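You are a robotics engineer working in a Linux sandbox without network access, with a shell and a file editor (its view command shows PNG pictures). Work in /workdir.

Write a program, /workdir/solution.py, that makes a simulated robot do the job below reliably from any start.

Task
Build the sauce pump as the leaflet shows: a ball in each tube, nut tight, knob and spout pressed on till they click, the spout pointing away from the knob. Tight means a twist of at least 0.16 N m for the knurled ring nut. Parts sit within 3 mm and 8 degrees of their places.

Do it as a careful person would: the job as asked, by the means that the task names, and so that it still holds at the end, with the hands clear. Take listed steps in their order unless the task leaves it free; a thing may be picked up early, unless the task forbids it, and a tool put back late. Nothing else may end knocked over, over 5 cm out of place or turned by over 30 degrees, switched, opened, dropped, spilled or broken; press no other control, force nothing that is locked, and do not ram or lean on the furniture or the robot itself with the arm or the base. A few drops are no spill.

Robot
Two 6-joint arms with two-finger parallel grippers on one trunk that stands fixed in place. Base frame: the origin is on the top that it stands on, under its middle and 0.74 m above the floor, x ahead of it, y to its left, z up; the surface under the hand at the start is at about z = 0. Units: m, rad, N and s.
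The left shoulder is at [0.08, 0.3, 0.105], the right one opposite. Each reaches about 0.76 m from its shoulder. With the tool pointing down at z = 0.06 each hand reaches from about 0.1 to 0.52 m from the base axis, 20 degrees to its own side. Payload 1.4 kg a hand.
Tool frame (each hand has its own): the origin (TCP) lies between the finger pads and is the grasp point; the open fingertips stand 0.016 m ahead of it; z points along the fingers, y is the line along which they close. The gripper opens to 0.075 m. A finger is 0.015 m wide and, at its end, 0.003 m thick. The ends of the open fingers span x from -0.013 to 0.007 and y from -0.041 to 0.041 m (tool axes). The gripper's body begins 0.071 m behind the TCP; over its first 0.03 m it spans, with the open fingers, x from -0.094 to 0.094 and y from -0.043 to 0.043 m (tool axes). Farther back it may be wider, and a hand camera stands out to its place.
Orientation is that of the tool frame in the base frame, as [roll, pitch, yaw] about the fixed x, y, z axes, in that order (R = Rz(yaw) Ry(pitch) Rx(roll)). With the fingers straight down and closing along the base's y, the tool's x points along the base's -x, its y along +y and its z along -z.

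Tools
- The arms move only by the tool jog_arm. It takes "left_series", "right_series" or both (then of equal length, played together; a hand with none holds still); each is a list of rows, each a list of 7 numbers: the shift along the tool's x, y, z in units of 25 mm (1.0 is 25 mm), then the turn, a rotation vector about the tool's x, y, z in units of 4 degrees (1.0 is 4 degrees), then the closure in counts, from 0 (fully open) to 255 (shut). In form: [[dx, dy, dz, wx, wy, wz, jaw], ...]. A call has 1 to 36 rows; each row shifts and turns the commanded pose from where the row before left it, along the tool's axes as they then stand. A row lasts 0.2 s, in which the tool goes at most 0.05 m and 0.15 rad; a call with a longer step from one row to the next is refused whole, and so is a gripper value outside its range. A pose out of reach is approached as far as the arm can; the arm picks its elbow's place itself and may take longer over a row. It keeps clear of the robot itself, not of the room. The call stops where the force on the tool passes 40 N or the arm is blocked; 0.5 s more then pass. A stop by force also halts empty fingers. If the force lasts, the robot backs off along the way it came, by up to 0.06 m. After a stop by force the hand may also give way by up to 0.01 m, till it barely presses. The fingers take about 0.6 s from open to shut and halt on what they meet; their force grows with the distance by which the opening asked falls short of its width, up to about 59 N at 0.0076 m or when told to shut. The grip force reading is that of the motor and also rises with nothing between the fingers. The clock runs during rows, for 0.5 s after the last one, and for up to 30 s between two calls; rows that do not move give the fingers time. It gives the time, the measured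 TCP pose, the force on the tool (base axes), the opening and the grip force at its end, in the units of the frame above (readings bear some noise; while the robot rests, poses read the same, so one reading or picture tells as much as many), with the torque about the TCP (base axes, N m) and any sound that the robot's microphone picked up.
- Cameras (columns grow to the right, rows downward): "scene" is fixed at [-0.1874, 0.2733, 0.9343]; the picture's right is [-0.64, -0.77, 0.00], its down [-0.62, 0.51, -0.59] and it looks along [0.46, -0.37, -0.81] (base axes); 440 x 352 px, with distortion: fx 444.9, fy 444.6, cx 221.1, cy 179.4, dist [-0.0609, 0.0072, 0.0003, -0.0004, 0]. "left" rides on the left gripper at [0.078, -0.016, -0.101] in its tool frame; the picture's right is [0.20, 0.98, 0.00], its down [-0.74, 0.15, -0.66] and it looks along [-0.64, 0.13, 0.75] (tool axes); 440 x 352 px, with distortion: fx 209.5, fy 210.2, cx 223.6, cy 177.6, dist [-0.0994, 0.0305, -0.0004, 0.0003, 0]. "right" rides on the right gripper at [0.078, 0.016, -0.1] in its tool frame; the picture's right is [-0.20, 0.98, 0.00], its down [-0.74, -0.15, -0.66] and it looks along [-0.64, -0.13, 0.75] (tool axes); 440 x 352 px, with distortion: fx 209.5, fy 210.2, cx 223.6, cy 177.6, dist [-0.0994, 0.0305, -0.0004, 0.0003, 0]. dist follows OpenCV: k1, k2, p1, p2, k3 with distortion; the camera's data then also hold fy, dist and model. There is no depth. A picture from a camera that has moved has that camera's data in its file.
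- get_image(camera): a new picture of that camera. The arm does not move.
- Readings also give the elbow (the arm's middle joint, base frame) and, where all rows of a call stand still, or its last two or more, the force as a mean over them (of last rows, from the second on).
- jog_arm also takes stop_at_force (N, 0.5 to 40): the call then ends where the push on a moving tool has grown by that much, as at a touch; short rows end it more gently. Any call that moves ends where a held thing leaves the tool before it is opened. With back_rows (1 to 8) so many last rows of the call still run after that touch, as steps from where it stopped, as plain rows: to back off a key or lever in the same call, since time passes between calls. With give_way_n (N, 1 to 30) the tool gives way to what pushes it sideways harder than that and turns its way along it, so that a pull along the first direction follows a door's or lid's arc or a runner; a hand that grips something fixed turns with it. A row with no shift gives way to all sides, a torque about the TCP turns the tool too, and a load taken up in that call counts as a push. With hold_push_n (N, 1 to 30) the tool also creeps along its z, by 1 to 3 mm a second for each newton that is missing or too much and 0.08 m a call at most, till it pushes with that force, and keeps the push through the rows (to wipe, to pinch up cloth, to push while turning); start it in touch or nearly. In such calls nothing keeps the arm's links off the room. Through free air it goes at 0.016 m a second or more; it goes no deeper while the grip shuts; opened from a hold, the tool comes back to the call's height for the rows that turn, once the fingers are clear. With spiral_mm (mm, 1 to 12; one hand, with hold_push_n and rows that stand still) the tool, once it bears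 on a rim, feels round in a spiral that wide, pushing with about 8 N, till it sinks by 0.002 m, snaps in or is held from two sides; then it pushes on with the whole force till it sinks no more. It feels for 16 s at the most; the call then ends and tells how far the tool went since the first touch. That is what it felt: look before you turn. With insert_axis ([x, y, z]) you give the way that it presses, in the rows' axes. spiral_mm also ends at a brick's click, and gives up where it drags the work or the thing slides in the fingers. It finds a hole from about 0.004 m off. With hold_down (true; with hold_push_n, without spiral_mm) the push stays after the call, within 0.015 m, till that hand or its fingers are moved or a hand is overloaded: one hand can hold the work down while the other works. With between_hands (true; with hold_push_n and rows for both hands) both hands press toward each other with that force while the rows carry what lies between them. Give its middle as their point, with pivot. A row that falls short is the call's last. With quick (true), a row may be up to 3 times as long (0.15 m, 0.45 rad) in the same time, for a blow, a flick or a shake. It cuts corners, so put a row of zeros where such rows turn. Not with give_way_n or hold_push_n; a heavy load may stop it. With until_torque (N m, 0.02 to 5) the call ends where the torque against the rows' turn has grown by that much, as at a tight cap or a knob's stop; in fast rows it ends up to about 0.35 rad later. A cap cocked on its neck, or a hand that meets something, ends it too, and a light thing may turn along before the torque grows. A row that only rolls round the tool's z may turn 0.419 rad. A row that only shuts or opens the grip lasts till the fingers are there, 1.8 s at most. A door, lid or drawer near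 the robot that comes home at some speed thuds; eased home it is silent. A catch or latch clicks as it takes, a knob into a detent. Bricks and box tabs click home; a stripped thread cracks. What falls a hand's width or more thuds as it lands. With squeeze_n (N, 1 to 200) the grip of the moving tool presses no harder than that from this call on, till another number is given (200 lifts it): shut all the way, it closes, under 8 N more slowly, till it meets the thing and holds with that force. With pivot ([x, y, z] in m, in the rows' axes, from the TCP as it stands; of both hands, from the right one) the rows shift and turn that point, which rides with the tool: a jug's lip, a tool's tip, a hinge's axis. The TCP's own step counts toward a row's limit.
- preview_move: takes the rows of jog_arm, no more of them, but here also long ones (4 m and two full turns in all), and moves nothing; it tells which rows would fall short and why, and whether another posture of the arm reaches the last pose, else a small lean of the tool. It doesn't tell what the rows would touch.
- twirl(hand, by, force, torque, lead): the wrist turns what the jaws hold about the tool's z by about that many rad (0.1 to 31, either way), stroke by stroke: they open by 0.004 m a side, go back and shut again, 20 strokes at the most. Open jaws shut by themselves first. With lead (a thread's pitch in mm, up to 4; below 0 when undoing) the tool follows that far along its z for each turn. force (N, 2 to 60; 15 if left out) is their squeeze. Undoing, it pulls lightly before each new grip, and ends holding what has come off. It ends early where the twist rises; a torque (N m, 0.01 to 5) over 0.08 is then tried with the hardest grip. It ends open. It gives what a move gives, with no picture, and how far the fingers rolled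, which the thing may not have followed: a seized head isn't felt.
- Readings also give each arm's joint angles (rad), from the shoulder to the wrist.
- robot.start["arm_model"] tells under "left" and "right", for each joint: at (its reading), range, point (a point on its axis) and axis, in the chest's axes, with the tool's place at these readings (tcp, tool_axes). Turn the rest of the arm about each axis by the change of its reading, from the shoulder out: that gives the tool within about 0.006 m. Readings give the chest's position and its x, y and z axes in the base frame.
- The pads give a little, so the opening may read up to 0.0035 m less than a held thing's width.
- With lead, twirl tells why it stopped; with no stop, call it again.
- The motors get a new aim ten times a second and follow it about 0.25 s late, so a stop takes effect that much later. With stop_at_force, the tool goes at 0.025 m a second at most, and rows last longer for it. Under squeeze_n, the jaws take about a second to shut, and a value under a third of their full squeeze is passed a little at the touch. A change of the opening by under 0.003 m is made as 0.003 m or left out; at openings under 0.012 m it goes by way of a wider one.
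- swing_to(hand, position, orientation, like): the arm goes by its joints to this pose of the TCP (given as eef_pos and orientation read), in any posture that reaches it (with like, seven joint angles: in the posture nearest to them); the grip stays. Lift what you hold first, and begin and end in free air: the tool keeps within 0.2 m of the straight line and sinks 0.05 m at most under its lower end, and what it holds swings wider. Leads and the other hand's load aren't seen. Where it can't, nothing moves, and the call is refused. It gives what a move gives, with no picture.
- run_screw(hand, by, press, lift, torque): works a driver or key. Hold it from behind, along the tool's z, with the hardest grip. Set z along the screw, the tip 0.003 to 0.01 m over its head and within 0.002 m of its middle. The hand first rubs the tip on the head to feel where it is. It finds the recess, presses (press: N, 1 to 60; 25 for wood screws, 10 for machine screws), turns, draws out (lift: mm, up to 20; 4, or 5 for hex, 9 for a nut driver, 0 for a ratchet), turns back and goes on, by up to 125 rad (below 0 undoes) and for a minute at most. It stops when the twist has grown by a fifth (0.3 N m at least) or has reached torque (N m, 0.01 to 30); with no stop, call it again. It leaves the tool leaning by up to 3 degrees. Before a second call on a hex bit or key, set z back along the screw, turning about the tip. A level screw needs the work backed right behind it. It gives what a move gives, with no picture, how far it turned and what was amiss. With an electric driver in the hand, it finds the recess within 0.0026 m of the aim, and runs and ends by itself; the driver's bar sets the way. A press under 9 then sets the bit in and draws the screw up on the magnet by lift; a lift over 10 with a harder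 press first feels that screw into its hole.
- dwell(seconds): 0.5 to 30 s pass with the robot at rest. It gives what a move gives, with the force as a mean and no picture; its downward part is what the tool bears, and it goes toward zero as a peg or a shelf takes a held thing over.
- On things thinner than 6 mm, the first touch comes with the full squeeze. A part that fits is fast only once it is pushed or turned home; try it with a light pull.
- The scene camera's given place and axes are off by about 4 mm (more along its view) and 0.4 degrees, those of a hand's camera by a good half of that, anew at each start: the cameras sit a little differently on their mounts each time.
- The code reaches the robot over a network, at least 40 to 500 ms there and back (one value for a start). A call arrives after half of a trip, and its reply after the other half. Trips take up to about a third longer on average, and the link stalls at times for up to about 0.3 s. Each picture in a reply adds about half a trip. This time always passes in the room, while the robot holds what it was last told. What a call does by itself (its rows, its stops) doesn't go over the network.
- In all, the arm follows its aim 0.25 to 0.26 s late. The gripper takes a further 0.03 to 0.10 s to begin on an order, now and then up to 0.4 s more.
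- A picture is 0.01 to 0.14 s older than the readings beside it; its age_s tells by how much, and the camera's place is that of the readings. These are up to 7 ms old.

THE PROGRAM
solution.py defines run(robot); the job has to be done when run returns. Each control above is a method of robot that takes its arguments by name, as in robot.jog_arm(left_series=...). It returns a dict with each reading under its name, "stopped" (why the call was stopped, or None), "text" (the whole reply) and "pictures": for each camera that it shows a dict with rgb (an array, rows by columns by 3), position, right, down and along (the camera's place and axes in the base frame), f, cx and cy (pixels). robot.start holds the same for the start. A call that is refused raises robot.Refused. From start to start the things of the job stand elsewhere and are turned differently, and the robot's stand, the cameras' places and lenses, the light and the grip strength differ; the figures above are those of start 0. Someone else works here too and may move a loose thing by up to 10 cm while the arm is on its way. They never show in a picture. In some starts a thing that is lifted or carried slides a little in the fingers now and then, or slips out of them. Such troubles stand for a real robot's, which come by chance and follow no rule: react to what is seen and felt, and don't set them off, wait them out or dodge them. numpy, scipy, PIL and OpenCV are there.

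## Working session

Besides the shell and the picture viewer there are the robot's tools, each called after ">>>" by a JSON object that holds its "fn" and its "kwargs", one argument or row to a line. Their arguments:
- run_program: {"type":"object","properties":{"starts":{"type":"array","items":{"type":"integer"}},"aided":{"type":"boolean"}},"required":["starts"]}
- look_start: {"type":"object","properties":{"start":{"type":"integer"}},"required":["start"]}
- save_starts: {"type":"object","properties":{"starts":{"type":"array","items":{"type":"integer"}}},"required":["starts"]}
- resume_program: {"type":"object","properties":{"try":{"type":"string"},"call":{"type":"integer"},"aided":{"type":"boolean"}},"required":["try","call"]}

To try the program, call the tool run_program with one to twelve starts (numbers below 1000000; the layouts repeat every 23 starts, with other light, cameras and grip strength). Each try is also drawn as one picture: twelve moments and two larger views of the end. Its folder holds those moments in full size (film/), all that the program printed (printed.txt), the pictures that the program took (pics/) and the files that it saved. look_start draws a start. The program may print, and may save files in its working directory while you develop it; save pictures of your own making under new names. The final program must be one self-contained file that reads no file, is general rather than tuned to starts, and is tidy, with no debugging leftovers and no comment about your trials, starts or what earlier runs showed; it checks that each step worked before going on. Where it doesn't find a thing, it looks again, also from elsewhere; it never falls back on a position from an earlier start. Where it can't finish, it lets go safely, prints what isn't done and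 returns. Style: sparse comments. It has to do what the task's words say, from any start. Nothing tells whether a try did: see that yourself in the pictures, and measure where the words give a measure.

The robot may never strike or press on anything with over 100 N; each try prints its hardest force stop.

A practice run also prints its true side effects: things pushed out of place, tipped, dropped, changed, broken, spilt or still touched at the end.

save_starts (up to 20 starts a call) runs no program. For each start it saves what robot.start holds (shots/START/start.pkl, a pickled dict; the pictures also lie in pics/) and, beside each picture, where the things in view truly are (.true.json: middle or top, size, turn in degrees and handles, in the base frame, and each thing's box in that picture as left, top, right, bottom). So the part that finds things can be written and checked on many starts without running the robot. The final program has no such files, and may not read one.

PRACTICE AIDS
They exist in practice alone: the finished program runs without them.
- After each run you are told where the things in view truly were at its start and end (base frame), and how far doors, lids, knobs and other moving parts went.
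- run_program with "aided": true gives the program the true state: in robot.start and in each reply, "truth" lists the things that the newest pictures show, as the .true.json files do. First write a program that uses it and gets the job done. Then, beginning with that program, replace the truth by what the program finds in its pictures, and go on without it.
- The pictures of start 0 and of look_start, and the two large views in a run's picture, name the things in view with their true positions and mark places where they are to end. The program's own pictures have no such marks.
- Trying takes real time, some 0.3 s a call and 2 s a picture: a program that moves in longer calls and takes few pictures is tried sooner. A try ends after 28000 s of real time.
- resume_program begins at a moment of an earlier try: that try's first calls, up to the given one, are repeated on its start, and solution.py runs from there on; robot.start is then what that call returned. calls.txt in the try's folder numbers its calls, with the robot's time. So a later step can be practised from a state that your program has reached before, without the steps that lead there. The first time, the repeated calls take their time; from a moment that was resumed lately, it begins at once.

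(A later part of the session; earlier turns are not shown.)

```bash
cd /workdir; cat src/80_find.py
```

```text
# ---------------------------------------------------------------- finding things

CELLS = grid(np.arange(-0.1, 0.95, 0.02), np.arange(-0.9, 0.9, 0.02), [0])
PROP = Shape([block((-215, -96, 0), (215, 110, 5)), block((-215, 50, 255), (215, 60, 265))], step=10)
FIXTURES = [(Shape([skin], step=8), np.eye(4)) for skin in (
    lathe([(60, 0), (60, 55)]), lathe([(46, 0), (46, 100)]), lathe([(34, 0), (34, 300)], -20),
    *(block((20, y - 104, 0), (100, y + 104, 14)) for y in (-300, 300)),
    *(lathe([(45, 0), (45, 120)], 60, y) for y in (-300, 300)))]


def tint(view, table, colour):
    """How well each pixel has the colour, judged against the table's."""
    if colour == "steel":
        return view.matte / np.float32(255)
    if colour == "mirror":
        halos = cv2.dilate(view.glints, cv2.getStructuringElement(cv2.MORPH_ELLIPSE, (7, 7)))
        return np.clip((halos - 0.15) / 0.25, view.matte / np.float32(255), 1)
    red, light, blue = np.moveaxis(chroma(cv2.GaussianBlur(view.rgb, (0, 0), 0.8)) - table, -1, 0)

    def near(r, b):
        return np.exp(-((red - r) ** 2 + (blue - b) ** 2) / 0.009)

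    if colour == "red":
        return np.clip((red - 0.5) / 0.3, 0, 1)
    return near(*TAN) if colour == "tan" else near(0.11, 0.15) * np.clip((light + 0.2) / 0.3, 0, 1)


class Clues:
    """The edges and colours of a view that no known thing explains."""

    def __init__(self, view, kind, things, table):
        self.view, self.kind = view, kind
        taken, back = np.uint8(~view.free), inv(view.T)
        known = [(t.kind.shape, t.where()) for t in things if t.kind is not BOARD or kind is CROCK]
        for shape, T in view.others + FIXTURES + known + [(PROP, t.T) for t in things if t.kind is LEAFLET]:
            view.cover(taken, put(back @ T, shape.P), 3)
        rims = np.zeros_like(taken)
        for T in (t.T for t in things if t.kind is BOARD):
            uv = view.project(put(T, BOARD.shape.P[view.visible_edges(BOARD.shape, T, [])]))
            for spot in np.round(uv[view.sees(uv)]).astype(int).tolist():
                cv2.circle(rims, spot, 2, 1, -1)
        self.open = np.float32(taken == 0)
        self.tint = np.float32(tint(view, table, kind.colour) * self.open)
        self.field = np.float32(view.edge_field(kind.shape.layer) * (self.open * (rims == 0))[..., None])

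    def spots(self, heights):
        """Points at some of these heights that lie on the edges of coloured patches."""
        weights = (size(self.field) ** 2 * cv2.dilate(self.tint, np.ones((3, 3))) ** 2).ravel().astype(float) + 1e-12
        heights = heights[:int(5 * weights.sum()) + 1]
        pixel = RANDOM.choice(len(weights), len(heights), p=weights / weights.sum())
        rays = self.view.rays(np.c_[pixel % self.open.shape[1], pixel // self.open.shape[1]])
        far = (heights - self.view.T[2, 3]) / rays[:, 2]
        return (self.view.T[:3, 3] + rays * far[:, None])[(far > 0) & (far < 0.45 + 4 * self.kind.shape.radius)]

    def vote(self, P):
        uv = self.view.project(P)
        return pick(cv2.dilate(self.tint, np.ones((3, 3))) - 0.4 * self.open, uv)[:, 0] * self.view.sees(uv)

    def worth(self, T):
        """How much the view can tell of the kind at the poses T."""
        middle = put(inv(self.view.T) @ T, self.kind.shape.middle)
        inside = (abs(self.view.lens(middle) - [220, 125]) < [220, 125] + 200 * self.kind.shape.radius / size(middle)[:, None])
        return inside.all(1) * np.minimum((0.27 + 2 * self.kind.shape.radius) / size(middle), 1.15) ** 2

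    def rate(self, T, blur, points=48):
        """Over the samples of each pose: the share that shows, and the sums of edge and of colour found."""
        kind, M = self.kind, inv(self.view.T) @ T
        directions, index = np.unique(((inv(M)[:, :3, 3] - kind.shape.middle) @ DIRECTIONS.T).argmax(1), return_inverse=True)
        samples = np.array([kind.aspect(d)[:, :points] for d in directions])[index]
        edge, ahead, face, halo = np.moveaxis(self.view.lens(put(np.float32(M)[:, None], samples)), 1, 0)
        along = size(ahead - edge)
        along /= along.sum(1, keepdims=True) + 1e-9
        field = cv2.GaussianBlur(self.field, (0, 0), blur) * max(blur, 1.3)
        found = np.clip(-(pick(field, edge) * doubled(unit(ahead - edge))).sum(2), -0.5, 1)
        shown = pick(self.open, edge)[..., 0] * along
        smooth = cv2.GaussianBlur(self.tint - 0.5 * self.open, (0, 0), blur / 2)
        colour = (pick(smooth, face) - 0.6 * (pick(smooth, halo) + 0.5 * pick(self.open, halo))).mean((1, 2))
        return shown.sum(1), (found * along).sum(1), colour


def merit(clues, T, blur, points=48):
    total, weight = np.zeros(len(T)), np.full(len(T), 0.5)
    for clue in clues:
        worth = clue.worth(T)
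        i = np.flatnonzero(worth > 0.15)
        if len(i):
            shown, edge, colour = clue.rate(T[i], blur, points)
            total[i] += worth[i] * (edge - 0.25 * shown + 0.9 * colour)
            weight[i] += worth[i] * shown
    return total / np.sqrt(weight * (weight + 2))


def distinct(T, score, keep, apart, each):
    """The best poses, with at most so many of them in any one cell."""
    order = np.argsort(-score)[:40 * keep]
    cell = np.round(T[order, :2, 3] / apart) @ [1, 1000]
    rank = np.tril(cell[:, None] == cell).sum(1)
    return order[rank <= each][:keep]


class Scout(Room):
    """Looks for the things."""

    def __init__(self, robot):
        super().__init__(robot)
        self.views, self.table, self.rim = [], {}, None

    def on_table(self, P):
        far = np.min([size(P[..., :2] - [0.06, 0.3 * arm.side]) for arm in self.arms], 0)
        inside = (P[..., :2] @ self.rim[:, :2].T + self.rim[:, 2]).max(-1) < -0.01
        for leaflet in self.all_of(LEAFLET):
            inside &= (self.before_wall(P) > 0.175) | (abs((P - leaflet.T[:3, 3]) @ leaflet.T[:3, 0]) > 0.24)
        return inside & (far > 0.08) & (size(P[..., :2]) > 0.068) & (P[..., 0] > 0.02) & (self.before_wall(P) > 0.08)

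    def note_table(self):
        """Learns the table's colour in each camera, and from that how far the table goes."""
        middle = (abs(CELLS[:, :2] - [0.3, 0]) < [0.2, 0.45]).all(1)
        seen = [(v, v.sees(v.project(CELLS)) & (size(CELLS - v.T[:3, 3]) < 0.9), chroma(pick(v.rgb, v.project(CELLS))))
                for v in self.views]
        for arm in {v.arm for v in self.views}:
            self.table[arm] = np.median(np.vstack([c[ok & middle] for v, ok, c in seen if v.arm is arm]), 0)
        votes = sum(ok * np.where(size((c - self.table[v.arm])[:, ::2]) < 0.07, 1, -1) for v, ok, c in seen)
        top = cv2.morphologyEx(np.uint8(votes > 0).reshape(len(np.unique(CELLS[:, 0])), -1), cv2.MORPH_OPEN, np.ones((3, 3)))
        self.rim = ConvexHull(CELLS[(top.ravel() > 0) | middle, :2]).equations

    def part_from_ground(self, views):
        for board in self.all_of(BOARD):
            for view in views:
                view.part_from_ground(self.table[view.arm], board.T)

    def hunt(self, kind, views, skip, near, count, finest):
        """The likeliest poses of a kind in the views, best first, each with its merit."""
        known = [t for t in self.things if t is not skip and not t.missed_in]
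        clues = [Clues(view, kind, known, self.table[view.arm]) for view in views]
        boards = [t.T for t in known if t.kind is BOARD]
        taken = cKDTree(np.vstack([TRUNK[:1, :2]] + [put(t.where(), t.kind.points)[:, :2] for t in known if t.kind is not BOARD]))
        odds = np.array([0.5] + [0.5 / (len(kind.rests) - 1)] * (len(kind.rests) - 1) if len(kind.rests) > 1 else [1])

        def grounded(T, lift):
            middle = put(T, kind.shape.middle)
            inside = sum(([0.12, 0.065] - abs(put(inv(B), middle)[:, :2])).min(1) for B in boards) - (not boards)
            lift = np.clip(lift, 0.01 * (inside > kind.shape.radius), 0.016 * (inside > -0.015) * (kind.shape.radius < 0.07))
            T[:, 2, 3] += lift - put(T, kind.corners)[..., 2].min(1) * (kind is not LEAFLET) - T[:, 2, 3] * (kind is LEAFLET)
            return T, lift

        def allowed(T):
            middle = put(T, kind.shape.middle)
            for crock in (t.T for t in known if t.kind is CROCK):
                middle[(abs(put(inv(crock), middle)[:, :2]) < [0.072, 0.047]).all(1)] = 0
            for board in boards * (kind is BALL):
                middle[(size(put(inv(board), middle)[:, None, :2] * 1000 - PEGS[:, :2]) < PEGS[:, 2] + 4).any(1)] = 0
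            for spout in (t.T for t in known if t.kind is SPOUT and kind is BALL):
                middle[size((middle - put(spout, SPOUT_TIP))[:, :2]) < 0.018] = 0  # the dark tip looks like a ball
            good = self.on_table(middle) & (taken.query(middle[:, :2], distance_upper_bound=0.01)[0] > 0.0055 * kind.lathed)
            return good & (near is None or size(middle[:, :2] - near[0][:2]) < near[1])

        rest = RANDOM.choice(len(odds), count, p=odds)
        T = about(2, RANDOM.uniform(0, 2 * np.pi, count)) @ kind.rests[rest]
        T = nudge(T, RANDOM.normal(size=(count, 6)) * kind.wobble[rest, None] * [0, 0, 0, 1, 1, 0])
        T[:, 2, 3] = -put(T, kind.corners)[..., 2].min(1)
        P = put(T, RANDOM.choice(kind.shape.P, (count, 1)))[:, 0]
        spots = np.vstack([clue.spots(P[:, 2] + 0.01 * RANDOM.integers(2, size=count) * bool(boards)) for clue in clues])
        spots = spots[self.on_table(spots) & (near is None or size(spots[:, :2] - near[0][:2]) < near[1] + kind.shape.radius)]
        votes = np.maximum(sum(clue.vote(spots) for clue in clues), 0) ** 2 if len(spots) else np.zeros(1)
        if not votes.any():
            return []
        spots, order = RANDOM.choice(spots, count, p=votes / votes.sum()), np.argsort(P[:, 2])
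        i = order[np.searchsorted(P[order, 2], spots[:, 2] - RANDOM.uniform(0, 0.01, count)).clip(0, count - 1)]
        i = np.where(RANDOM.random(count) < 0.3, np.arange(count), i)
        (T, lift), rest = grounded(shift(*(spots - P[i])[:, :2].T) @ T[i], RANDOM.choice([0, 0.01], count)), rest[i]
        coarsest = float(np.clip(kind.shape.radius * 70, 1.3, 7))
        for stage, keep in enumerate((150, 80, 50, 30, 20, 5)):
            blur = coarsest * (finest / coarsest) ** (stage / 5)
            score = merit(clues, T, blur, 24 if stage == 0 else 48) - 10 * ~allowed(T)
            best = distinct(T, score, keep, 0.03, max(keep // 6, 1))
            if keep == 5:
                return [(score[i], T[i], kind.wobble[rest[i]]) for i in best]
            i = np.r_[best, RANDOM.choice(best, 1000)]
            step = RANDOM.normal(size=(len(i), 6)) * blur * 0.0016 * RANDOM.uniform(0.3, 1, (len(i), 1))
            step[:len(best)] = 0
            step[:, 3:] /= kind.shape.radius * 0.7
            step[:, 3:5] *= kind.wobble[rest[i], None] > 0
            centre = shift(*kind.shape.middle)
            (T, lift), rest = grounded(nudge(T[i] @ centre, step) @ inv(centre), lift[i] + step[:, 2]), rest[i]

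    def confirm(self, kind, T, wobble, views, skip=None, spread=0.0):
        """Fits a pose that the hunt gave. Returns the share of the outline found, its length, and the fitted pose."""
        others = [(t.kind.shape, t.where()) for t in self.things if t is not skip and not t.missed_in]
        hull = put(T, kind.hull)
        views = sorted(views, key=lambda v: -v.sees(v.project(hull)).mean() / size(hull.mean(0) - v.T[:3, 3]) ** 2)[:5]
        turn = 0.003 / kind.shape.radius
        spans = np.r_[[0.003 + spread / 4] * 3, [turn * (wobble > 0) + 0.001 + spread] * 2, turn + spread]
        own = doubt(T, spans, hull.mean(0))
        camera = [doubt(T, np.repeat([0.0007, 0.002], 3), v.T[:3, 3]) for v in views]
        S = np.kron(np.ones((len(views),) * 2), own) + block_diag(*camera)
        x, _, _, support, length, _ = fit([(v, kind.shape, T, others) for v in views], S)
        return support @ length / (length.sum() + 1e-9), length.sum(), nudge(T, length @ x / (length.sum() + 1e-9))

    def best_guess(self, kind, views, skip=None, near=None, spread=0.0, count=8000):
        """Merit, share of the outline found, pose and wobble of the best find."""
        finds = [(0.0, 0.0, None, 0.0)]
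        for score, T, wobble in self.hunt(kind, views, skip, near, count, 3 if spread else 1.2)[:3]:
            support, length, fitted = self.confirm(kind, T, wobble, views, skip, spread)
            if score > 0.02 and length > 30:
                finds.append((score, support, T if spread else fitted, wobble))
        return max(finds, key=lambda find: find[0] + find[1])

    def rest(self, thing, T, across):
        """Takes a thing to lie on the table or the board, at about T."""
        kind = thing.kind
        if size(T[:3, 3] - thing.T[:3, 3]) > 0.01:
            thing.blind_spots = []
        if kind.lathed and kind.flips and T[2, 2] < 0:
            T = T @ about(0, np.pi) @ shift(z=-2 * kind.shape.middle[2])
        turn = 0.0 if kind.lathed else across / kind.shape.radius
        if lean(T) < 0.12:
            raised = kind is not BOARD and (T[2, 3] > 0.005 or self.ground(T[:3, 3], -0.004) > 0)
            T = shift(T[0, 3], T[1, 3], 0.01 * raised) @ about(2, yaw(T))
            spans = resting(across, turn) if kind.shape.radius > 0.035 else [across, across, 0.001, 0.01, 0.01, 0]
            self.reset(thing, T, spans)
        else:
            self.reset(thing, T, np.repeat([across, across / kind.shape.radius], 3), put(T, kind.shape.middle))

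    def lose(self, thing):
        """Takes a thing off the table in mind, to be hunted for near where it was."""
        self.reset(thing, shift(*thing.T[:2, 3], -1), resting(0))
        thing.missed_in = self.views[-1]

    def look(self, arm, focus=None):
        """Takes a picture and measures all that shows in it. Tells whether the thing in focus is there."""
        view = self.photograph(arm)
        self.part_from_ground([view])
        if arm.held is not None:
            self.loosen([arm.held], [0.0003, 0.0001, 0.0003, 0.005, 0.01, 0.005], np.zeros(3))
        apart = [t for t in self.things if t is focus or t.hand is not None]
        seen = self.observe(view, [t for t in self.things if t not in apart])
        for thing in apart:
            seen.update(self.observe(view, [thing]))
        if focus is not None and focus.hand is None and focus not in self.built:
            turn = 0.08 * (not focus.kind.lathed)
            spans = resting(0.005, turn) if lean(focus.T) < 0.12 else np.repeat([0.004, 0.08], 3)
            if self.refit(view, [focus], spans, put(focus.T, focus.kind.shape.middle)):
                seen[focus] = True
        for board in self.all_of(BOARD):
            share, length = self.share(view, [board])
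            if share < BOARD.least and length > 300 and self.refit(view, [board], resting(0.004, 0.04)):
                seen[board] = True
        verdicts = {t: there for t, there in seen.items() if t.hand is None and t.kind is not LEAFLET and t not in self.built}
        share, length = self.share(view, self.pump())
        if length > 200 and any(t in seen for t in self.built):
            verdicts[self.built[0]] = share > 0.22
        for thing, there in verdicts.items():
            if there:
                thing.missed_in = None
            else:
                thing.miss(view)
        self.views = self.views[-39:] + [view]
        return seen.get(focus)

    def pump(self):
        """The crock and all that rides in it."""
        return [thing for thing in self.built if thing.hand is None]

    def coverage(self, view, cameras, cells):
        """How well cameras like that of the view, at these poses, show the cells."""
        Q, eye = put(inv(cameras), cells), cameras[..., None, :3, 3]
        good = view.sees(view.lens(Q)) * np.minimum(0.27 / np.maximum(Q[..., 2], 0.01), 1) ** 2
        for crock in self.all_of(CROCK):
            for z in (0.03, 0.07, CROCK_TOP):
                P = put(inv(crock.T), cells + (eye - cells) * z / eye[..., 2:])
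                good = good * ((abs(P[..., :2]) > [0.08, 0.055]).any(-1) | (cells[:, 2] > 0.1))
        return good * np.minimum(unit(eye - cells)[..., 2] / 0.75, 1) ** 2

    def look_at(self, cells, need, near=0.24, far=0.4, arms=None, focus=None):
        """Moves to where the cells show best, as weighted by their need, and looks."""
        options = []
        for arm in arms or [a for a in self.arms if a.usable]:
            q, cameras = self.outlooks(arm, cells[RANDOM.choice(len(cells), 300, p=need / need.sum())], near, far, 8000)
            high = np.flatnonzero(arm.frames(q)[3][:, 2, 3] > TALLEST + 0.04)[:300]
            gain = self.coverage(arm.first_view, cameras[high], cells) @ need
            gain *= 1 if arm.held is None else 0.01 / max(arm.held.kind.shape.radius, 0.02)
            gain *= (1 if arm.parked else 1.3) / (1 + 0.4 * size((q[high] - arm.q) * SWEEP))
            order = np.argsort(-gain)
            i = self.first_clear(arm, q[high[order]], 0.02, TALLEST)
            if i is not None:
                options.append((gain[order[i]], arm, q[high[order[i]]]))
        if not options:
            raise Trouble("no camera gets a view")
        _, arm, q = max(options, key=lambda option: option[0])
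        self.park(self.other(arm))
        self.travel(arm, q)
        return self.look(arm, focus)

    def look_over(self, thing, T):
        """Looks from a new side at the place of a thing at T."""
        corners, radius = put(T, thing.kind.corners), thing.kind.shape.radius
        return self.look_at(corners, np.ones(len(corners)), 0.2 + radius, 0.3 + radius, focus=thing)

    def explore(self, views, near=None, arms=None):
        """Looks at what the views have shown least of."""
        cells = CELLS[self.on_table(CELLS) & (self.before_wall(CELLS) > 0.15)]
        reach = np.min([size(cells[:, :2] - [0.06, 0.3 * a.side]) for a in arms or self.arms], 0)
        need = np.where((reach < 0.58) & (abs(cells[:, 1] + 0.12) < 0.54) & (cells[:, 0] > 0.07), 1, 0.05)
        if near is not None:
            need = np.exp(-(size(cells[:, :2] - near[0][:2]) / near[1]) ** 2)
        for view in views:
            need = need * (1 - 0.6 * self.coverage(view, view.T, cells))
        most = np.argsort(-need)[:600]
        self.look_at(cells[most], need[most] + 1e-9, arms=arms)

    def locate(self, thing, since, near=None, tries=12):
        """Finds a loose thing in the views from the given one on, with more of them till it is sure."""
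        kind, eyed = thing.kind, []
        for attempt in range(tries):
            views = self.views[self.views.index(since) if since in self.views else 0:]
            score, support, T, _ = self.best_guess(kind, views, thing, near, count=5000 if kind.lathed else 10000)
            sureness = score + support - kind.least
            looks = sum(T is not None and size(put(T, kind.shape.middle) - P) < 0.008 for P in eyed)
            if support > kind.least + 0.03 and sureness > (0.42, 0.33, 0.25)[min(looks, 2)] * (1.3 if kind is BALL else 1):
                self.rest(thing, T, 0.003)
                thing.missed_in = None
                if kind in (LID, BOARD):
                    self.turn_about(thing, views)
                return
            with contextlib.suppress(Trouble):
                if sureness > 0.1 and looks < 3 and attempt % 4 < 3:
                    eyed.append(put(T, kind.shape.middle))
                    self.look_over(thing, T)
                else:
                    self.explore(views, near)
            if near is not None and attempt > 2:
                near = near[0], near[1] * 1.3
        raise Trouble(f"the {kind.name} is not to be found")

    def landmark(self, kind, views):
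        """Finds a large thing in a single view, for which the arm need not be calibrated."""
        def amount(view):
            below = view.rays(grid(np.arange(2, ROWS, 5), np.arange(2, 440, 5))[:, ::-1])[:, 2] < -0.3
            return Clues(view, kind, self.things, self.table[view.arm]).tint[2::5, 2::5].ravel() @ below

        finds = [self.best_guess(kind, [view], spread=0.04, count=5000) for view in sorted(views, key=amount)[-7:]]
        finds = [(score * support ** 2, T) for score, support, T, _ in finds if score > 0.1 and support > 0.45]
        if finds:
            weights, T = (np.array(part) for part in zip(*finds))
            apart = size(T[:, None, :2, 3] - T[:, :2, 3]) + 0.2 * abs(np.sin(yaw(T)[:, None] - yaw(T)))
            self.add(kind, T[(np.exp(-(apart / 0.05) ** 2) @ weights).argmax()], resting(0.025, 0.08))
        return bool(finds)

    def agreement(self, thing, T, views):
        """How many pixels of the outline the views would confirm if the thing lay at T, less those they would not."""
        shape, others = thing.kind.shape, [(t.kind.shape, t.where()) for t in self.things if t is not thing]
        return sum(view.confirms(shape, T, view.visible_edges(shape, T, others)) @ [1, -0.2] for view in views)

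    def presence(self, view, thing, spans):
        """The share of a thing's outline that is found, less that of the outlines of the pump that it ought to hide."""
        shape, rest = thing.kind.shape, [(t.kind.shape, t.T) for t in self.pump() if t is not thing]
        T = nudge(thing.T, fit([(view, shape, thing.T, rest)], doubt(thing.T, spans))[0][0])
        own = view.visible_edges(shape, T, rest)
        (found, length), behind = view.confirms(shape, T, own), np.array([2.0, 10.0])
        if length < 40:
            return 0.0
        outline = cKDTree(view.project(put(T, shape.P[own])))
        for other in rest:
            i = view.visible_edges(*other, [each for each in rest if each is not other])
            P = put(other[1], other[0].P[i])
            behind += view.confirms(*other, i[view.hidden(P, [(shape, T)]) & (outline.query(view.project(P))[0] > 2)])
        return found / length - behind[0] / behind[1]

    def turn_about(self, thing, views):
        """Settles which way round a nearly symmetric thing lies. Tells whether it had to be turned."""
        turned = thing.T @ about(2, np.pi)
        wrong = self.agreement(thing, turned, views) > self.agreement(thing, thing.T, views)
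        if wrong:
            thing.T = turned
        return wrong

    def look_round(self, arm):
        for heading, tilt in ((0, 0.8), (0.6, 0.8), (1.1, 0.6)):
            q = self.stance(arm, heading, tilt)
            if self.first_clear(arm, q[None], 0.02, TALLEST) is not None:
                with contextlib.suppress(Trouble):
                    self.travel(arm, q)
                    self.views.append(self.photograph(arm))
                    if arm.first_view is None:
                        arm.first_view, arm.usable = self.views[-1], True
                        self.sight_fingers(arm.first_view)
        self.note_table()

    def survey(self):
        left, right = self.arms
        for arm in self.arms:
            self.park(arm)
        self.things, self.views = [], []
        self.unlearn()
        self.look_round(left)
        self.landmark(LEAFLET, self.views)
        self.park(left)
        self.look_round(right)
        for arm, count in ((right, 8), (left, 4)):
            for _ in range(count * arm.usable):
                with contextlib.suppress(Trouble):
                    self.explore(self.views, arms=[arm])
        self.note_table()
        self.chart()

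    def chart(self):
        for kind in (BOARD, LEAFLET):
            if not self.all_of(kind) and not self.landmark(kind, self.views):
                raise Trouble(f"the {kind.name} is not to be found")
        self.calibrate(self.views)
        self.part_from_ground(self.views)
        for kind in (CROCK, KNOB, LID):
            score, support, T, _ = self.best_guess(kind, self.views)
            if score > 0.3 and support > kind.least:
                self.rest(self.add(kind, T, resting(0)), T, 0.003)
        for _ in range(2):
            self.calibrate(self.views)
            if not any([self.turn_about(t, self.views) for t in self.things if t.kind in (BOARD, LID)]):
                break
        self.note_table()
        self.part_from_ground(self.views)
        self.things = self.things[:2]
        for kind in (CROCK, KNOB, LID, BODY, PLUNGER, NUT, COLLAR, COLLAR, SPOUT, SPRING, BALL, BALL):
            self.locate(self.add(kind, shift(z=-1), resting(0)), None)
            if kind in (LID, NUT):
                self.review(self.views)
        crock = self.all_of(CROCK)[0]
        with contextlib.suppress(Trouble):
            self.look_over(crock, crock.T)
```

```bash
cd /workdir; sed -n 1,300p src/85_hands.py
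```

```text
# ---------------------------------------------------------------- handling things

TIPS = np.array([[0.006, 0, 0.016], [-0.009, 0, 0.016], [-0.02, 0, 0]])
FLANKS = np.array([[-0.096, 0, -0.054], [0.097, 0, -0.09]])  # the ends of the fingers' webs, and the camera
HOVER, HOOK = 0.05, 0.012
HOPS = np.array([(0, 0), (0, 0), (2.2, 0), (-2.2, 0), (0, 2), (0, -2), (4.2, 0), (-4.2, 0)]) / 1000
WIGGLES = [(0.0015, 0, 0, 2), (0.0025, 0, 0.1, 3), (0.001, 0.07, 0, 4), (0.003, 0.1, 0.1, 4)]  # radius, tilt, twist, push
TIGHT = 0.42  # N m at the wrist; well over what is asked, since the reading is rough


class Seat:
    """Where a part is to go: poses in the frame of a base thing, each with a cost.

    It comes down from `clear` above them and meets a close fit at `entry`, round the top of `guide` if there is one.
    """

    def __init__(self, base, T, entry, clear=None, cost=0.0, guide=None, tolerance=0.0008):
        self.tolerance, self.aside = tolerance, np.zeros(2)
        self.base, self.T, self.entry, self.clear, self.guide = base, T, entry, clear or entry, guide
        self.cost = cost + np.zeros(len(T))

    def poses(self):
        return self.T if self.base is None else self.base.T @ self.T


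class Grasps:
    """Ways to grip a kind: the tool's poses in its frame, the holds and the costs."""

    def __init__(self, T, holds, cost):
        self.T, self.holds, self.cost = T, holds, cost
        self.widths, self.weak = np.array([hold.width for hold in holds]), np.array([hold.weak for hold in holds], bool)

    @classmethod
    def lying(cls, kind, T, ground):
        """The grasps of a thing at T; ground gives the height of what is under given points."""
        rows = []
        for hold in kind.holds:
            frame = T @ hold.frame
            level = np.arctan2(-frame[2, 1], -frame[2, 0]) if abs(frame[2, 2]) < 0.97 and not hold.flat else 0.0
            a = grid(level + all_round(2 if hold.flat else 24), np.radians(np.arange(-150, 151, 5 if hold.flat else 7.5)))
            G = about(2, a[:, 0]) @ about(1, np.pi + a[:, 1]) @ shift(hold.aside)
            W = frame @ G
            down = np.maximum(-W[:, 2, 2], 0.1)
            tips = put(W, np.vstack([TIPS + [0, y * (hold.width / 2 + 0.003), 0] for y in (-1, 1)]))
            depth = np.maximum((ground(tips).max(1) + 0.001 - put(W, TIPS)[..., 2].min(1)) / down, hold.deepest)
            depth = np.maximum(depth, (-hold.below - put(G, TIPS)[..., 2].min(1)) / np.maximum(-G[:, 2, 2], 0.3))
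            swing = (np.cross(put(T, kind.shape.middle) - frame[:3, 3], UP) * W[:, :3, 1]).sum(1)
            cost = hold.cost + 1.5 * (1 - down) + 4 * abs(W[:, 2, 1]) + 150 * kind.mass * abs(swing) + (depth / 0.012) ** 4
            flanks = put(W @ shift(z=-depth), FLANKS)[..., 2].min(1) - 0.045 * abs(W[:, 2, 1])
            good = (down > 0.45) & (abs(W[:, 2, 1]) < 0.55) & (depth < 0.0135) & (flanks > 0.004)
            rows.append(((hold.frame @ G @ shift(z=-depth))[good], np.full(good.sum(), hold), cost[good]))
        return cls(*(np.concatenate(part) for part in zip(*rows)))


def levelness(arm, T):
    """How far the camera falls short of looking down at these poses of the tool. A level view tells little of depth."""
    return np.maximum(T[..., 2, :3] @ arm.mount[:3, 2] + 0.4, 0)


def strain(arm, poses, least=0.05):
    """A cost for the arm's taking all of these poses of the tool, and its joint readings at them."""
    q = np.array([arm.solve(T, exact=False) for T in poses])
    room, fold = leeway(q).min(0), (q[0, ..., 4] - np.pi / 2) ** 2
    cost = 0.06 / np.maximum(room, 0.01) + 0.5 * (fold + fold ** 2) + 0.4 * q[0, ..., 1].clip(0) ** 2
    cost = cost + 3 * levelness(arm, poses[0])
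    for mishap in arm.mishaps:
        cost = cost + 1.5 * np.exp(-(size(q[1] - mishap) / 0.5) ** 2)
    return np.where(room > least, cost, np.inf), q


def over(T, height):
    return shift(z=height) @ T


class Planner(Scout):
    """Chooses the arm, the grasp and the place."""

    def pick_costs(self, arm, thing, T, grasps, check=True):
        """The cost of each grasp of the thing if it lay at T, and the opening that it leaves room for."""
        W = T[..., None, :, :] @ grasps.T
        cost, q = strain(arm, [W, W @ shift(z=-HOVER), over(W, 0.03)])
        cost, opening = cost + grasps.cost, np.zeros(cost.shape)
        if check:
            clearance, best = self.obstacles(arm, {thing: T}, parked=True), np.full(len(cost), np.inf)
            for spare, risk in ((0.02, 0), (0.012, 0.7), (0.007, 2)):
                i = np.flatnonzero(np.isfinite(cost) & (best > 0.3 + risk))
                if len(i):
                    exact, wide = arm.solve(W[i]), grasps.widths[i] + spare
                    room = np.minimum(clearance(exact, wide, tips=0.008), clearance((exact + q[1, i]) / 2, wide, tips=0.008))
                    tight = np.where(room > -0.001, 0.01 / np.maximum(room + 0.002, 0.001) - 0.85 + risk, np.inf)
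                    opening[i], best[i] = np.where(tight < best[i], wide, opening[i]), np.minimum(best[i], tight)
            cost = cost + best
        return cost, opening

    def seat_costs(self, arm, thing, seat, grasps, least=0.06):
        """The cost of each pose of a seat with each grasp, and a function that adds to it for want of room."""
        W = seat.poses()[:, None] @ grasps.T
        cost, q = strain(arm, [W, over(W, seat.clear + 0.012)], least)
        cost = cost + seat.cost[:, None] + 1.5 * (1 + W[..., 2, 2]) + np.where(grasps.weak & (seat.base is not None), np.inf, 0)
        cost = cost + 15 * levelness(arm, W) * (seat.guide is not None)
        clearance = self.obstacles(arm, {thing: None}, parked=True)

        def checked(m, g):
            room = clearance(arm.solve(over(W[m, g], 0.003)), grasps.widths[g] + 0.008, tips=0.008)
            room = np.minimum(room, clearance(q[1, m, g], grasps.widths[g]))
            return np.where(room > 0, cost[m, g] + 0.002 / np.maximum(room, 0.001), np.inf)

        return cost, checked

    def best_place(self, arm, thing, seat, grasps, extra, least=0.06):
        """The cheapest pair of a seat's pose and a grasp that leaves the hand clear: cost and both indices."""
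        cost, checked = self.seat_costs(arm, thing, seat, grasps, least)
        total, best = cost + extra, (np.inf, 0, 0)
        order = np.argsort(total.ravel())[:min(np.isfinite(total).sum(), 1500)]
        for first in range(0, len(order), 60):
            m, g = np.unravel_index(order[first:first + 60], total.shape)
            if total[m[0], g[0]] > best[0] - 0.1:
                break
            value = checked(m, g) + extra[g]
            best = min(best, (value.min(), m[value.argmin()], g[value.argmin()]))
        return best

    def rests_for(self, thing):
        """The rests in which a thing can be set down: the one that it had, and else standing."""
        kind, T = thing.kind, thing.T if thing.hand is None else thing.lay
        if not kind.lathed:
            T = kind.rests[(kind.rests[:, 2, :3] @ T[2, :3]).argmax()]
        rests = [T] if kind is SPOUT else [np.eye(4)] + [T] * bool(T[2, 2] < 0.6)
        return [shift(*-put(T, kind.shape.middle)[:2], -put(T, kind.corners)[:, 2].min()) @ T for T in rests]

    def spare_places(self, thing, T):
        """Free places on the table for a thing in the rest T."""
        spots = RANDOM.uniform([0.16, -0.55, 0], [0.64, 0.45, 0], (1500, 3))
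        M = pose(spots) @ about(2, RANDOM.uniform(0, 2 * np.pi, len(spots))) @ T
        taken = cKDTree(np.vstack([put(t.where(), t.kind.points)[:, :2] for t in self.things if t is not thing]
                                  + [circle(0.1, 0, x, y)[:, :2] for x, y in ((0, 0), (0.06, 0.3), (0.06, -0.3))]))
        P = put(M, thing.kind.corners)
        room = taken.query(P[..., :2], distance_upper_bound=0.07)[0].clip(0, 0.07).min(1)
        room = np.minimum(room, taken.query(spots[:, :2])[0] - 0.7 * size(P - spots[:, None])[..., :2].min(1))
        good = np.flatnonzero((room > 0.02) & self.on_table(P).all(1) & (self.before_wall(spots) > 0.22))[:150]
        return Seat(None, M[good], 0, 0.02, 0.03 / room[good], tolerance=0.002)

    def seating(self, arm, thing, seat, grasps):
        """For each grasp, about the least that it costs to take the thing into its seat."""
        cost, checked = self.seat_costs(arm, thing, seat, grasps)
        least = np.full(len(grasps.T), np.inf)
        for m in np.argsort(cost, 0)[:8]:
            g = np.flatnonzero(cost[m, np.arange(len(m))] < least - 0.5)
            if len(g):
                least[g] = np.minimum(least[g], checked(m[g], g))
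        return least

    def plan(self, thing, seat, bearable):
        """The next leg of the way into the seat: arm, grasp, hold, opening, seat and the index of its pose.

        A change of grip on the table is weighed only where the direct way costs more than is bearable.
        """
        arms = [arm for arm in self.arms if arm.usable]
        if thing.hand is None:
            grasps, least = Grasps.lying(thing.kind, thing.T, self.ground), 0.06
            if not len(grasps.T):
                self.lose(thing)
                raise Trouble(f"the {thing.kind.name} cannot lie as it seems to")
            picks = {arm: self.pick_costs(arm, thing, thing.T, grasps) for arm in arms}
        else:
            grasps, least = Grasps(inv(thing.T)[None], [thing.hold], 0), 0.015
            picks = {thing.hand: (np.zeros(1), np.zeros(1))}

        def leg(to):
            places = [(*self.best_place(arm, thing, to, grasps, cost, least), arm) for arm, (cost, _) in picks.items()]
            cost, m, g, arm = min(places, key=lambda place: place[0])
            return cost, arm, grasps.T[g], grasps.holds[g], picks[arm][1][g], to, m

        options = [leg(seat)]
        for rest in self.rests_for(thing) if options[0][0] > bearable else []:
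            spare, again = self.spare_places(thing, rest), Grasps.lying(thing.kind, rest, lambda P: 0 * P[..., 2])
            ends, own, tried = {arm: self.seating(arm, thing, seat, again) for arm in arms}, spare.cost + 0.5, set()

            def onward(T, check):
                costs = [self.pick_costs(arm, thing, T, again, check)[0] + end for arm, end in ends.items()]
                return np.min(costs, (0, -1), initial=40)

            spare.cost = own + onward(spare.T, False)
            for _ in range(6):
                option = leg(spare)
                if option[-1] in tried or not np.isfinite(option[0]):
                    break
                tried.add(option[-1])
                spare.cost[option[-1]] = own[option[-1]] + onward(spare.T[option[-1]], True) - 0.5
            options.append(leg(spare))
        best = min(options, key=lambda option: option[0])
        if not np.isfinite(best[0]):
            thing.missed_in = self.views[-1] if thing.hand is None else None
            raise Trouble(f"no hand can take the {thing.kind.name} to its place")
        return best[1:]

    def best_way(self, thing, W, cost, opening):
        """The best of the ways W for a hand to come to a thing and move it: its cost, the arm and its index."""
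        best = np.inf, None, None
        for arm in (each for each in self.arms if each.usable):
            with_it, without = (self.obstacles(arm, moved, parked=True) for moved in ({}, {thing: None}))
            effort, q = strain(arm, [W, W @ shift(z=-0.025)])
            total = np.where((abs(np.diff(q[0], axis=1)) < 0.5).all((1, 2)), effort.mean(1) + cost, np.inf)
            i = np.argsort(total)[:min(np.isfinite(total).sum(), 400)]
            if len(i):
                near = np.minimum(*(with_it(arm.solve(T), opening) for T in (W[i, 0], W[i, 0] @ shift(z=-0.025))))
                for k, room in list(zip(i[near > 0.002], near[near > 0.002]))[:60]:
                    room = min(room, without(arm.solve(W[k]), opening).min())
                    if room > 0.002 and total[k] + 0.008 / room < best[0]:
                        best = total[k] + 0.008 / room, arm, k
        return best

    def round_grip(self, thing, stand, angle):
        """The best arm, hold and tool's poses in the frame stand, to grip an upright thing and turn it by this angle."""
        options = []
        for hold in thing.kind.turning:
            a = grid(all_round(2 if hold.flat else 48), np.radians(np.arange(-60, 61, 6)),
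                     np.radians(np.arange(-24, 25, 8) if hold.flat else [0]))
            leans = about(0, a[:, 2]) @ about(2, a[:, 0]) @ about(1, np.pi + a[:, 1])
            G = hold.frame @ leans @ shift(hold.aside, 0, -hold.deepest)
            pads = np.vstack([(FINGER_BALLS[:, :3] + [0, hold.width / 2, 0]) * [1, y, 1] for y in (-1, 1)])
            free = (cKDTree(thing.kind.points).query(put(G, pads))[0] - np.tile(FINGER_BALLS[:, 3], 2)).min(1) > -0.0008
            G = about(2, np.linspace(0, angle, int(abs(angle) / 0.13) + 1)) @ G[free, None]
            cost, arm, k = self.best_way(thing, stand @ G, abs(a[free]) @ [0, 3, 5] + hold.cost, hold.width + 0.02)
            options += [(cost, arm, hold, G[k])] if arm else []
        return min(options, key=lambda option: option[0], default=(0, None, None, None))[1:]

    def round_push(self, thing, stand, angle):
        """The best arm and tool's poses in the frame stand, to swing the spout's pipe round with the shut fingers."""
        a = grid(all_round(12), np.radians([15, 30, 45]), all_round(12), [0, 0.6])
        turns = np.linspace(-0.5 * np.sign(angle), angle - 0.25 * np.sign(angle), int(abs(angle) / 0.08) + 5)
        tips = pose(put(about(2, turns), np.array([0.05, 0, 0.056])))
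        leans = about(2, a[:, :1] + a[:, 3:] * turns) @ (about(1, np.pi + a[:, 1]) @ about(2, a[:, 2]))[:, None]
        G = tips @ leans @ shift(z=-0.016)
        _, arm, k = self.best_way(thing, stand @ G, 3 * a[:, 1], 0.0)
        return arm, G[k]

    def lid_cost(self, lid, T):
        """How hard the lid would be to grip if it lay at T."""
        grasps = Grasps.lying(lid.kind, T, self.ground)
        cost = min(self.pick_costs(arm, lid, T, grasps)[0].min(initial=10) for arm in self.arms if arm.usable)
        return cost + 20 * max(size(abs(T[:2, 3]) - [0.06, 0.3]) - 0.55, 0)

    def way_to_drag(self, lid):
        """The best arm and tool's poses, just above the lid, to hook the shut fingertips into a hole and drag it."""
        a = grid(LID_HOLES, [-0.3, 0.3], [-0.3, -0.15, 0, 0.15, 0.3], np.radians(np.arange(27, 58, 5)), all_round(12))
        holes = put(lid.T, a[:, :1] * [1, 0, 0]) - [0.003, 0, 0]
        headings = about(2, np.arctan2(holes[:, 1] - a[:, 1], holes[:, 0] - 0.06) + a[:, 2])
        leans = headings @ about(1, np.pi - a[:, 3]) @ about(2, a[:, 4])
        lowest = put(leans, TIPS)[np.arange(len(a)), put(leans, TIPS)[..., 2].argmin(1)]
        starts = pose(holes - lowest + HOOK * UP) @ leans
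        taken = cKDTree(np.vstack([put(t.T, t.kind.points)[:, :2] for t in self.things if t is not lid]))
        crock, options = self.all_of(CROCK)[0].T[:3, 3], []
        for move in np.vstack([circle(far, 0)[::2] for far in (0.04, 0.07, 0.1)]):
            steps = pose(np.linspace(0, 1, 15)[:, None] * move)
            end = steps[-1] @ lid.T
            if move[0] < 0 and taken.query(put(steps[7::7] @ lid.T, lid.kind.hull)[..., :2])[0].min() > 0.015:
                options.append((self.lid_cost(lid, end) - 15 * min(abs(end[1, 3] - crock[1]), 0.2), move, steps))
        for _, move, steps in sorted(options, key=lambda option: option[0]):
            W = steps @ starts[:, None]
            _, arm, k = self.best_way(lid, W, 2 * a[:, 3] - 20 * (holes - lid.T[:3, 3]) @ unit(move), 0.0)
            if arm:
                return arm, W[k]
        raise Trouble("the lid is out of reach")


class Hands(Planner):
    """Picks things up and puts them into their seats."""

    def __init__(self, robot):
        super().__init__(robot)
        self.intent = None  # the arm and the posture that the latest move to some work was meant for

    def sight(self, arm, thing):
        """Makes sure that a thing is where it is thought to be, give or take a little."""
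        there, view, turns = self.look(arm, thing), self.views[-1], thing.kind is not BALL
        if thing.hand is not None:
            spans = [0.004, 0, 0.004, 0.03 * turns, 0.15 * turns, 0.05 * turns]
            there = self.refit(view, [thing], spans, thing.contact, 0.13, 0.011) or there
            return there is False and turns and self.find_swung(view, thing) or there
        return thing in self.built and self.follow_pump() or there

    def find_swung(self, view, thing):
        """Finds a held thing again that has swung far round between the pads."""
        before, pads = thing.T, shift(*thing.contact)
        for angle in (0.3, -0.3, 0.55, -0.55, 0.8, -0.8, 1.05, -1.05):
            thing.T = pads @ about(1, angle) @ inv(pads) @ before
            if self.refit(view, [thing], [0.005, 0, 0.005, 0.1, 0.15, 0.1], thing.contact, 0.2, 0.015):
                return True
        thing.T = before
        return False

    def follow_pump(self):
        """Tells whether the newest view shows that the crock has been pushed, and keeps up with it."""
        pushed = self.refit(self.views[-1], self.pump(), [0.007, 0.007, 0, 0, 0, 0.12], margin=0.05)
        if pushed:
            self.built[0].missed_in = None
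        return pushed

    def unsettle(self):
```

```bash
cd /workdir; sed -n 301,600p src/85_hands.py
```

```text
        """Allows for the crock having been pushed a little, with all that is in it."""
        self.loosen(self.pump(), [0.001, 0.001, 0, 0, 0, 0.015])
        for thing in self.pump()[1:]:
            self.loosen([thing], [0.0004, 0.0004, 0.0002, 0.004, 0.004, 0.006 * (not thing.kind.lathed)])
            self.plumb(thing)
        for thing in self.pump()[2:]:
            for x in LID_HOLES if thing.kind is LID else [0]:
                self.tie(thing, put(thing.T, np.array([x, 0, 0])), self.built[1])

    def plumb(self, thing, play=0.003):
        """Makes use of a thing standing upright."""
        self.update(self.slopes(thing)[3:5], np.eye(2) / play ** 2, np.cross(thing.T[:3, 2], UP)[:2] / play ** 2)

    def tie(self, thing, P, body, play=0.0012):
        """Makes use of the point P of a thing being on the axis of one of the body's tubes."""
        x, _, z = put(inv(body.T), P)
        Q = put(body.T, np.array([BIG_TUBE if x < 0 else SMALL_TUBE, 0, z]))
        A = lever(P - thing.T[:3, 3]) @ self.slopes(thing) - lever(Q - body.T[:3, 3]) @ self.slopes(body)
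        self.update(A[:2], np.eye(2) / play ** 2, (Q - P)[:2] / play ** 2)

    def watch(self, place):
        """Stops the work if a thing is missing that may now be in the way at this place."""
        for thing in self.things:
            if thing.missed_in and size((thing.T[:3, 3] - place)[:2]) < 0.25:
                raise Trouble(f"the {thing.kind.name} has moved")

    def go_to(self, arm, T):
        self.park(self.other(arm))
        self.intent = arm, arm.solve(T)
        self.travel(arm, self.intent[1])

    def come_over(self, arm, thing, T, opening):
        arm.jaw, planned = 255 * (1 - opening / OPEN), thing.T
        self.go_to(arm, T)
        if not self.sight(arm, thing) and thing not in self.built:
            thing.miss(self.views[-1])
        self.watch(planned[:3, 3])
        if size(gap(planned, thing.T)[:3]) > 0.008:
            raise Trouble(f"the {thing.kind.name} is not quite where it was")

    def pick(self, arm, thing, G, hold, opening):
        self.come_over(arm, thing, thing.T @ G @ shift(z=-HOVER), opening)
        if self.obstacles(arm)(arm.solve(thing.T @ G)[None], opening, tips=0.008)[0] < -0.002:
            raise Trouble(f"there is no room to grip the {thing.kind.name}")
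        self.touch_up(arm, thing, lambda: thing.T @ G @ shift(z=-0.022), 0.002)
        self.touch_up(arm, thing, lambda: thing.T @ G, 0.0013)
        posts = np.vstack([put(t.T, t.kind.points) for t in self.built]) - thing.T[:3, 3]
        self.grip(arm, thing, G, hold)
        for board in self.all_of(BOARD):
            self.loosen([board], np.multiply(resting(0.001, 0.006), size(board.T[:3, 3] - thing.lay[:3, 3]) < 0.17))
        arm.trail = []
        arm.drive(arm.line(over(arm.frames(arm.goal)[3], posts[size(posts[:, :2]) < 0.015, 2].max(initial=0.02) + 0.01), 0.008))
        arm.trail = []
        self.check_hold(arm)

    def touch_up(self, arm, thing, goal, tolerance):
        """Goes to a pose near the thing, till a look from there agrees."""
        for _ in range(3):
            arm.reach(goal(), tolerance)
            if thing.hand is None:
                self.look(arm, thing)
                thing.missed_in = None
            else:
                self.check_hold(arm)
            self.watch(arm.tool()[:3, 3])
            if size(gap(arm.tool(), goal())[:3]) < 1.4 * tolerance:
                break

    def grip(self, arm, thing, G, hold):
        tool = arm.tool()
        arm.set_jaw(0, thing.kind.squeeze)
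        if abs(arm.width - hold.width + 0.0015) > 0.004:
            self.release(arm, hold.width + 0.02)
            thing.missed_in = self.views[-1]
            raise Trouble(f"the fingers missed the {thing.kind.name}")
        meant = inv(G) @ hold.frame
        T = nudge(meant, gap(meant, inv(tool) @ thing.T @ hold.frame) * [1, 0, 1, 0, 1, 0]) @ inv(hold.frame)
        thing.lay, thing.hand, thing.hold, thing.contact, arm.held = thing.T, arm, hold, meant[:3, 3], thing
        droop = 0.01 + 0.3 * thing.kind.mass * (thing not in self.built)
        spans = [0.0012, 0.0003, 0.0012] + [0 if thing.kind is BALL else turn for turn in (droop, droop + 0.02, droop)]
        self.reset(thing, T, spans, thing.contact)

    def has_hold(self, arm):
        return arm.width > max(arm.held.hold.width - 0.007, 0.0006)

    def check_hold(self, arm):
        if not self.has_hold(arm):
            raise Trouble(f"the {arm.held.kind.name} has slipped out")
        self.sight(arm, arm.held)

    def release(self, arm, opening):
        thing = arm.held
        if thing is not None:
            T, thing.hand, arm.held = thing.where(), None, None
            self.reset(thing, T, np.repeat([0.002, 0.03 * (thing.kind is not BALL)], 3))
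            arm.bias = arm.bias / 2
        arm.set_jaw(opening)

    def withdraw(self, arm, far=HOVER):
        """Backs the open hand off along its fingers, as far as the arm can."""
        start = arm.frames(arm.goal)[3]
        path = arm.solve(start @ shift(z=-np.arange(0.01, far + 0.005, 0.01)))
        path = path[np.cumprod(leeway(path) > 0) > 0]
        if len(path):
            arm.drive(path)
        arm.trail = []

    def aligned(self, arm, seat, index, height):
        """The tool's pose that has the held thing so high over its seat."""
        thing, T = arm.held, seat.poses()[index]
        if seat.guide is not None:
            top = put(seat.guide.T, 2 * seat.guide.kind.shape.middle)
            T = shift(*(top - T[:3, 3])[:2] * np.clip(height / seat.entry, 0, 1)) @ T
        return shift(*seat.aside, height) @ T @ inv(thing.T)

    def check_seat(self, arm, seat, index):
        """Looks at the held thing and at what it goes into. Tells whether the view shows that it is there."""
        self.check_hold(arm)
        planned = seat.poses()[index]
        if seat.base is not None and self.follow_pump() and size(gap(planned, seat.poses()[index])[:3]) > 0.012:
            raise Trouble("the crock is not quite where it was")
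        self.watch(planned[:3, 3])
        return seat.base is None or self.share(self.views[-1], self.pump())[0] > 0.22

    def lower(self, arm, seat, index):
        """Brings the held thing over its seat, feels it into the fit and lets it down."""
        seat.aside, crock = np.zeros(2), self.built[0]
        for last in (False, True):
            self.go_to(arm, self.aligned(arm, seat, index, seat.clear + 0.012))
            if self.check_seat(arm, seat, index) or last:
                break
            self.look_over(crock, crock.T)
            self.follow_pump()
            self.watch(crock.T[:3, 3])
        if seat.clear > seat.entry + 0.01:
            self.touch_up(arm, arm.held, lambda: self.aligned(arm, seat, index, seat.clear + 0.006), 0.002)
        for hop in HOPS:
            seat.aside = about(2, yaw(arm.tool()))[:2, :2] @ hop
            self.touch_up(arm, arm.held, lambda: self.aligned(arm, seat, index, seat.entry + 0.005), seat.tolerance)
            if self.sink(arm, seat, index, max(seat.entry - 0.007, 0), 0.003) and self.sink(arm, seat, index, 0, 0.006):
                return
            arm.drive(arm.line(self.aligned(arm, seat, index, seat.entry + 0.008), 0.005), shake=1.0)
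            self.unsettle()
            self.check_seat(arm, seat, index)
        raise Trouble(f"the {arm.held.kind.name} does not go in")

    def height(self, arm, seat, index):
        return arm.held.where()[2, 3] - seat.poses()[index][2, 3]

    def sink(self, arm, seat, index, to, slack):
        """Lets the held thing down to a height over its seat, and wiggles it where it catches."""
        for wiggle in WIGGLES + [None]:
            left = self.height(arm, seat, index)
            while left > to + 0.001:
                heights = np.linspace(left, max(to, left - 0.016), 7)[1:]
                arm.drive(arm.solve(np.array([self.aligned(arm, seat, index, h) for h in heights])), shake=1.5)
                left = self.height(arm, seat, index)
                if heights[-1] == to or left > heights[-1] + 0.007:
                    break
            if left < to + slack or (not seat.entry and left < 0.006):
                return True
            if wiggle and seat.entry:
                self.wiggle(arm, self.aligned(arm, seat, index, left - 0.001), *wiggle)
        return False

    def wiggle(self, arm, T, radius, tilt, twist, push):
        """Circles, rocks and twists the held thing about its foot under a light push, till it drops."""
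        foot, height = shift(*put(T @ arm.held.T, 0.006 * UP)), arm.held.where()[2, 3]
        a, swell = np.linspace(0, 3 * np.pi, 18), np.sin(np.linspace(0.3, np.pi, 18)) ** 0.5
        ring, small = swell * [np.cos(a), np.sin(a)], min((0.06 / arm.held.kind.shape.radius) ** 2, 1)
        x = np.c_[radius * ring.T, 0 * a, small * tilt * ring.T, small * twist * swell * np.sin(a * 4 / 3)]
        path = arm.solve(nudge(foot, x) @ inv(foot) @ T)
        for part in np.array_split(path[leeway(path) > -0.03], 2):
            if len(part) and arm.held.where()[2, 3] > height - 0.007:
                arm.drive(part, arm.effort(part, -push * UP, arm.held.T[:3, 3]), shake=1.5)

    def bring(self, thing, seat):
        """Takes a thing to its seat, by way of the table if it needs another grip, and keeps hold of it there."""
        for legs in range(8):
            arm, G, hold, opening, to, index = self.plan(thing, seat, 6 + legs if thing.hand is None else 20)
            if thing.hand is None:
                self.pick(arm, thing, G, hold, opening)
                continue
            self.lower(arm, to, index)
            if to is seat:
                return arm, index
            self.leave(arm)
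            self.watch(thing.T[:3, 3])
        raise Trouble(f"the {thing.kind.name} does not come into a good grip")

    def put_down(self, arm):
        thing = arm.held
        grasp = Grasps(inv(thing.T)[None], [thing.hold], 0)
        for fall, rest in itertools.product((0, 0.004, 0.008, 0.015), self.rests_for(thing)[::-1]):
            spare = self.spare_places(thing, over(rest, fall))
            cost, index, _ = self.best_place(arm, thing, spare, grasp, np.zeros(1), 0.015)
            if np.isfinite(cost):
                self.lower(arm, spare, index)
                return self.leave(arm)
        raise Trouble(f"there is no room for the {thing.kind.name}")

    def leave(self, arm):
        """Lets go of a thing that has been set on the table."""
        thing = arm.held
        self.release(arm, thing.hold.width + 0.02)
        self.withdraw(arm)
        self.rest(thing, over(thing.T, -put(thing.T, thing.kind.corners)[:, 2].min()), 0.003)
        if not self.sight(arm, thing):
            thing.miss(self.views[-1])

    def swivel(self, arm, angle):
        """Turns the held thing about its upright axis."""
        axis, turns = shift(*arm.held.where()[:3, 3]), np.linspace(0, angle, int(abs(angle) / 0.07) + 2)[1:]
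        path = arm.solve(axis @ about(2, turns) @ inv(axis) @ arm.frames(arm.goal)[3])
        if (leeway(path) < -0.02).any():
            raise Trouble(f"the {arm.name} arm does not reach")
        arm.drive(path, shake=1.0)

    def stroke(self, arm, path, twist):
        """Turns along the path, pressing lightly, till the twist is high. Tells whether it was, and how far it got."""
        lead, done, width = arm.effort(path, -5 * UP, np.zeros(3)), 0, arm.width
        while done < len(path) - 1 and twist <= TIGHT and arm.width > width - 0.002:
            part = slice(done + 1, done + (2 if twist > 0.2 else 4))
            arm.drive(path[part], lead[part])
            done, twist = done + len(path[part]), arm.twist
        arm.drive(arm.q)
        return twist > TIGHT, done

    def clicked(self):
        return any(sound in arm.heard for arm in self.arms for sound in ("snap", "click"))

    def press(self, arm):
        """Pushes the held thing straight down, ever harder, till it clicks."""
        start, point, force = arm.frames(arm.goal)[3], arm.held.T[:3, 3], 0
        while force < 38 and not self.clicked():
            force += 3
            path = arm.solve(over(start, np.full(4, put(arm.tool(), point)[2] - put(start, point)[2])))
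            arm.drive(path, arm.effort(path, -force * UP, point), shake=1.0)
        path = np.linspace(arm.goal, arm.solve(over(start, -0.002)), 6)
        arm.drive(path, arm.effort(path, np.outer(np.linspace(-force, 0, 6), UP), point))
```

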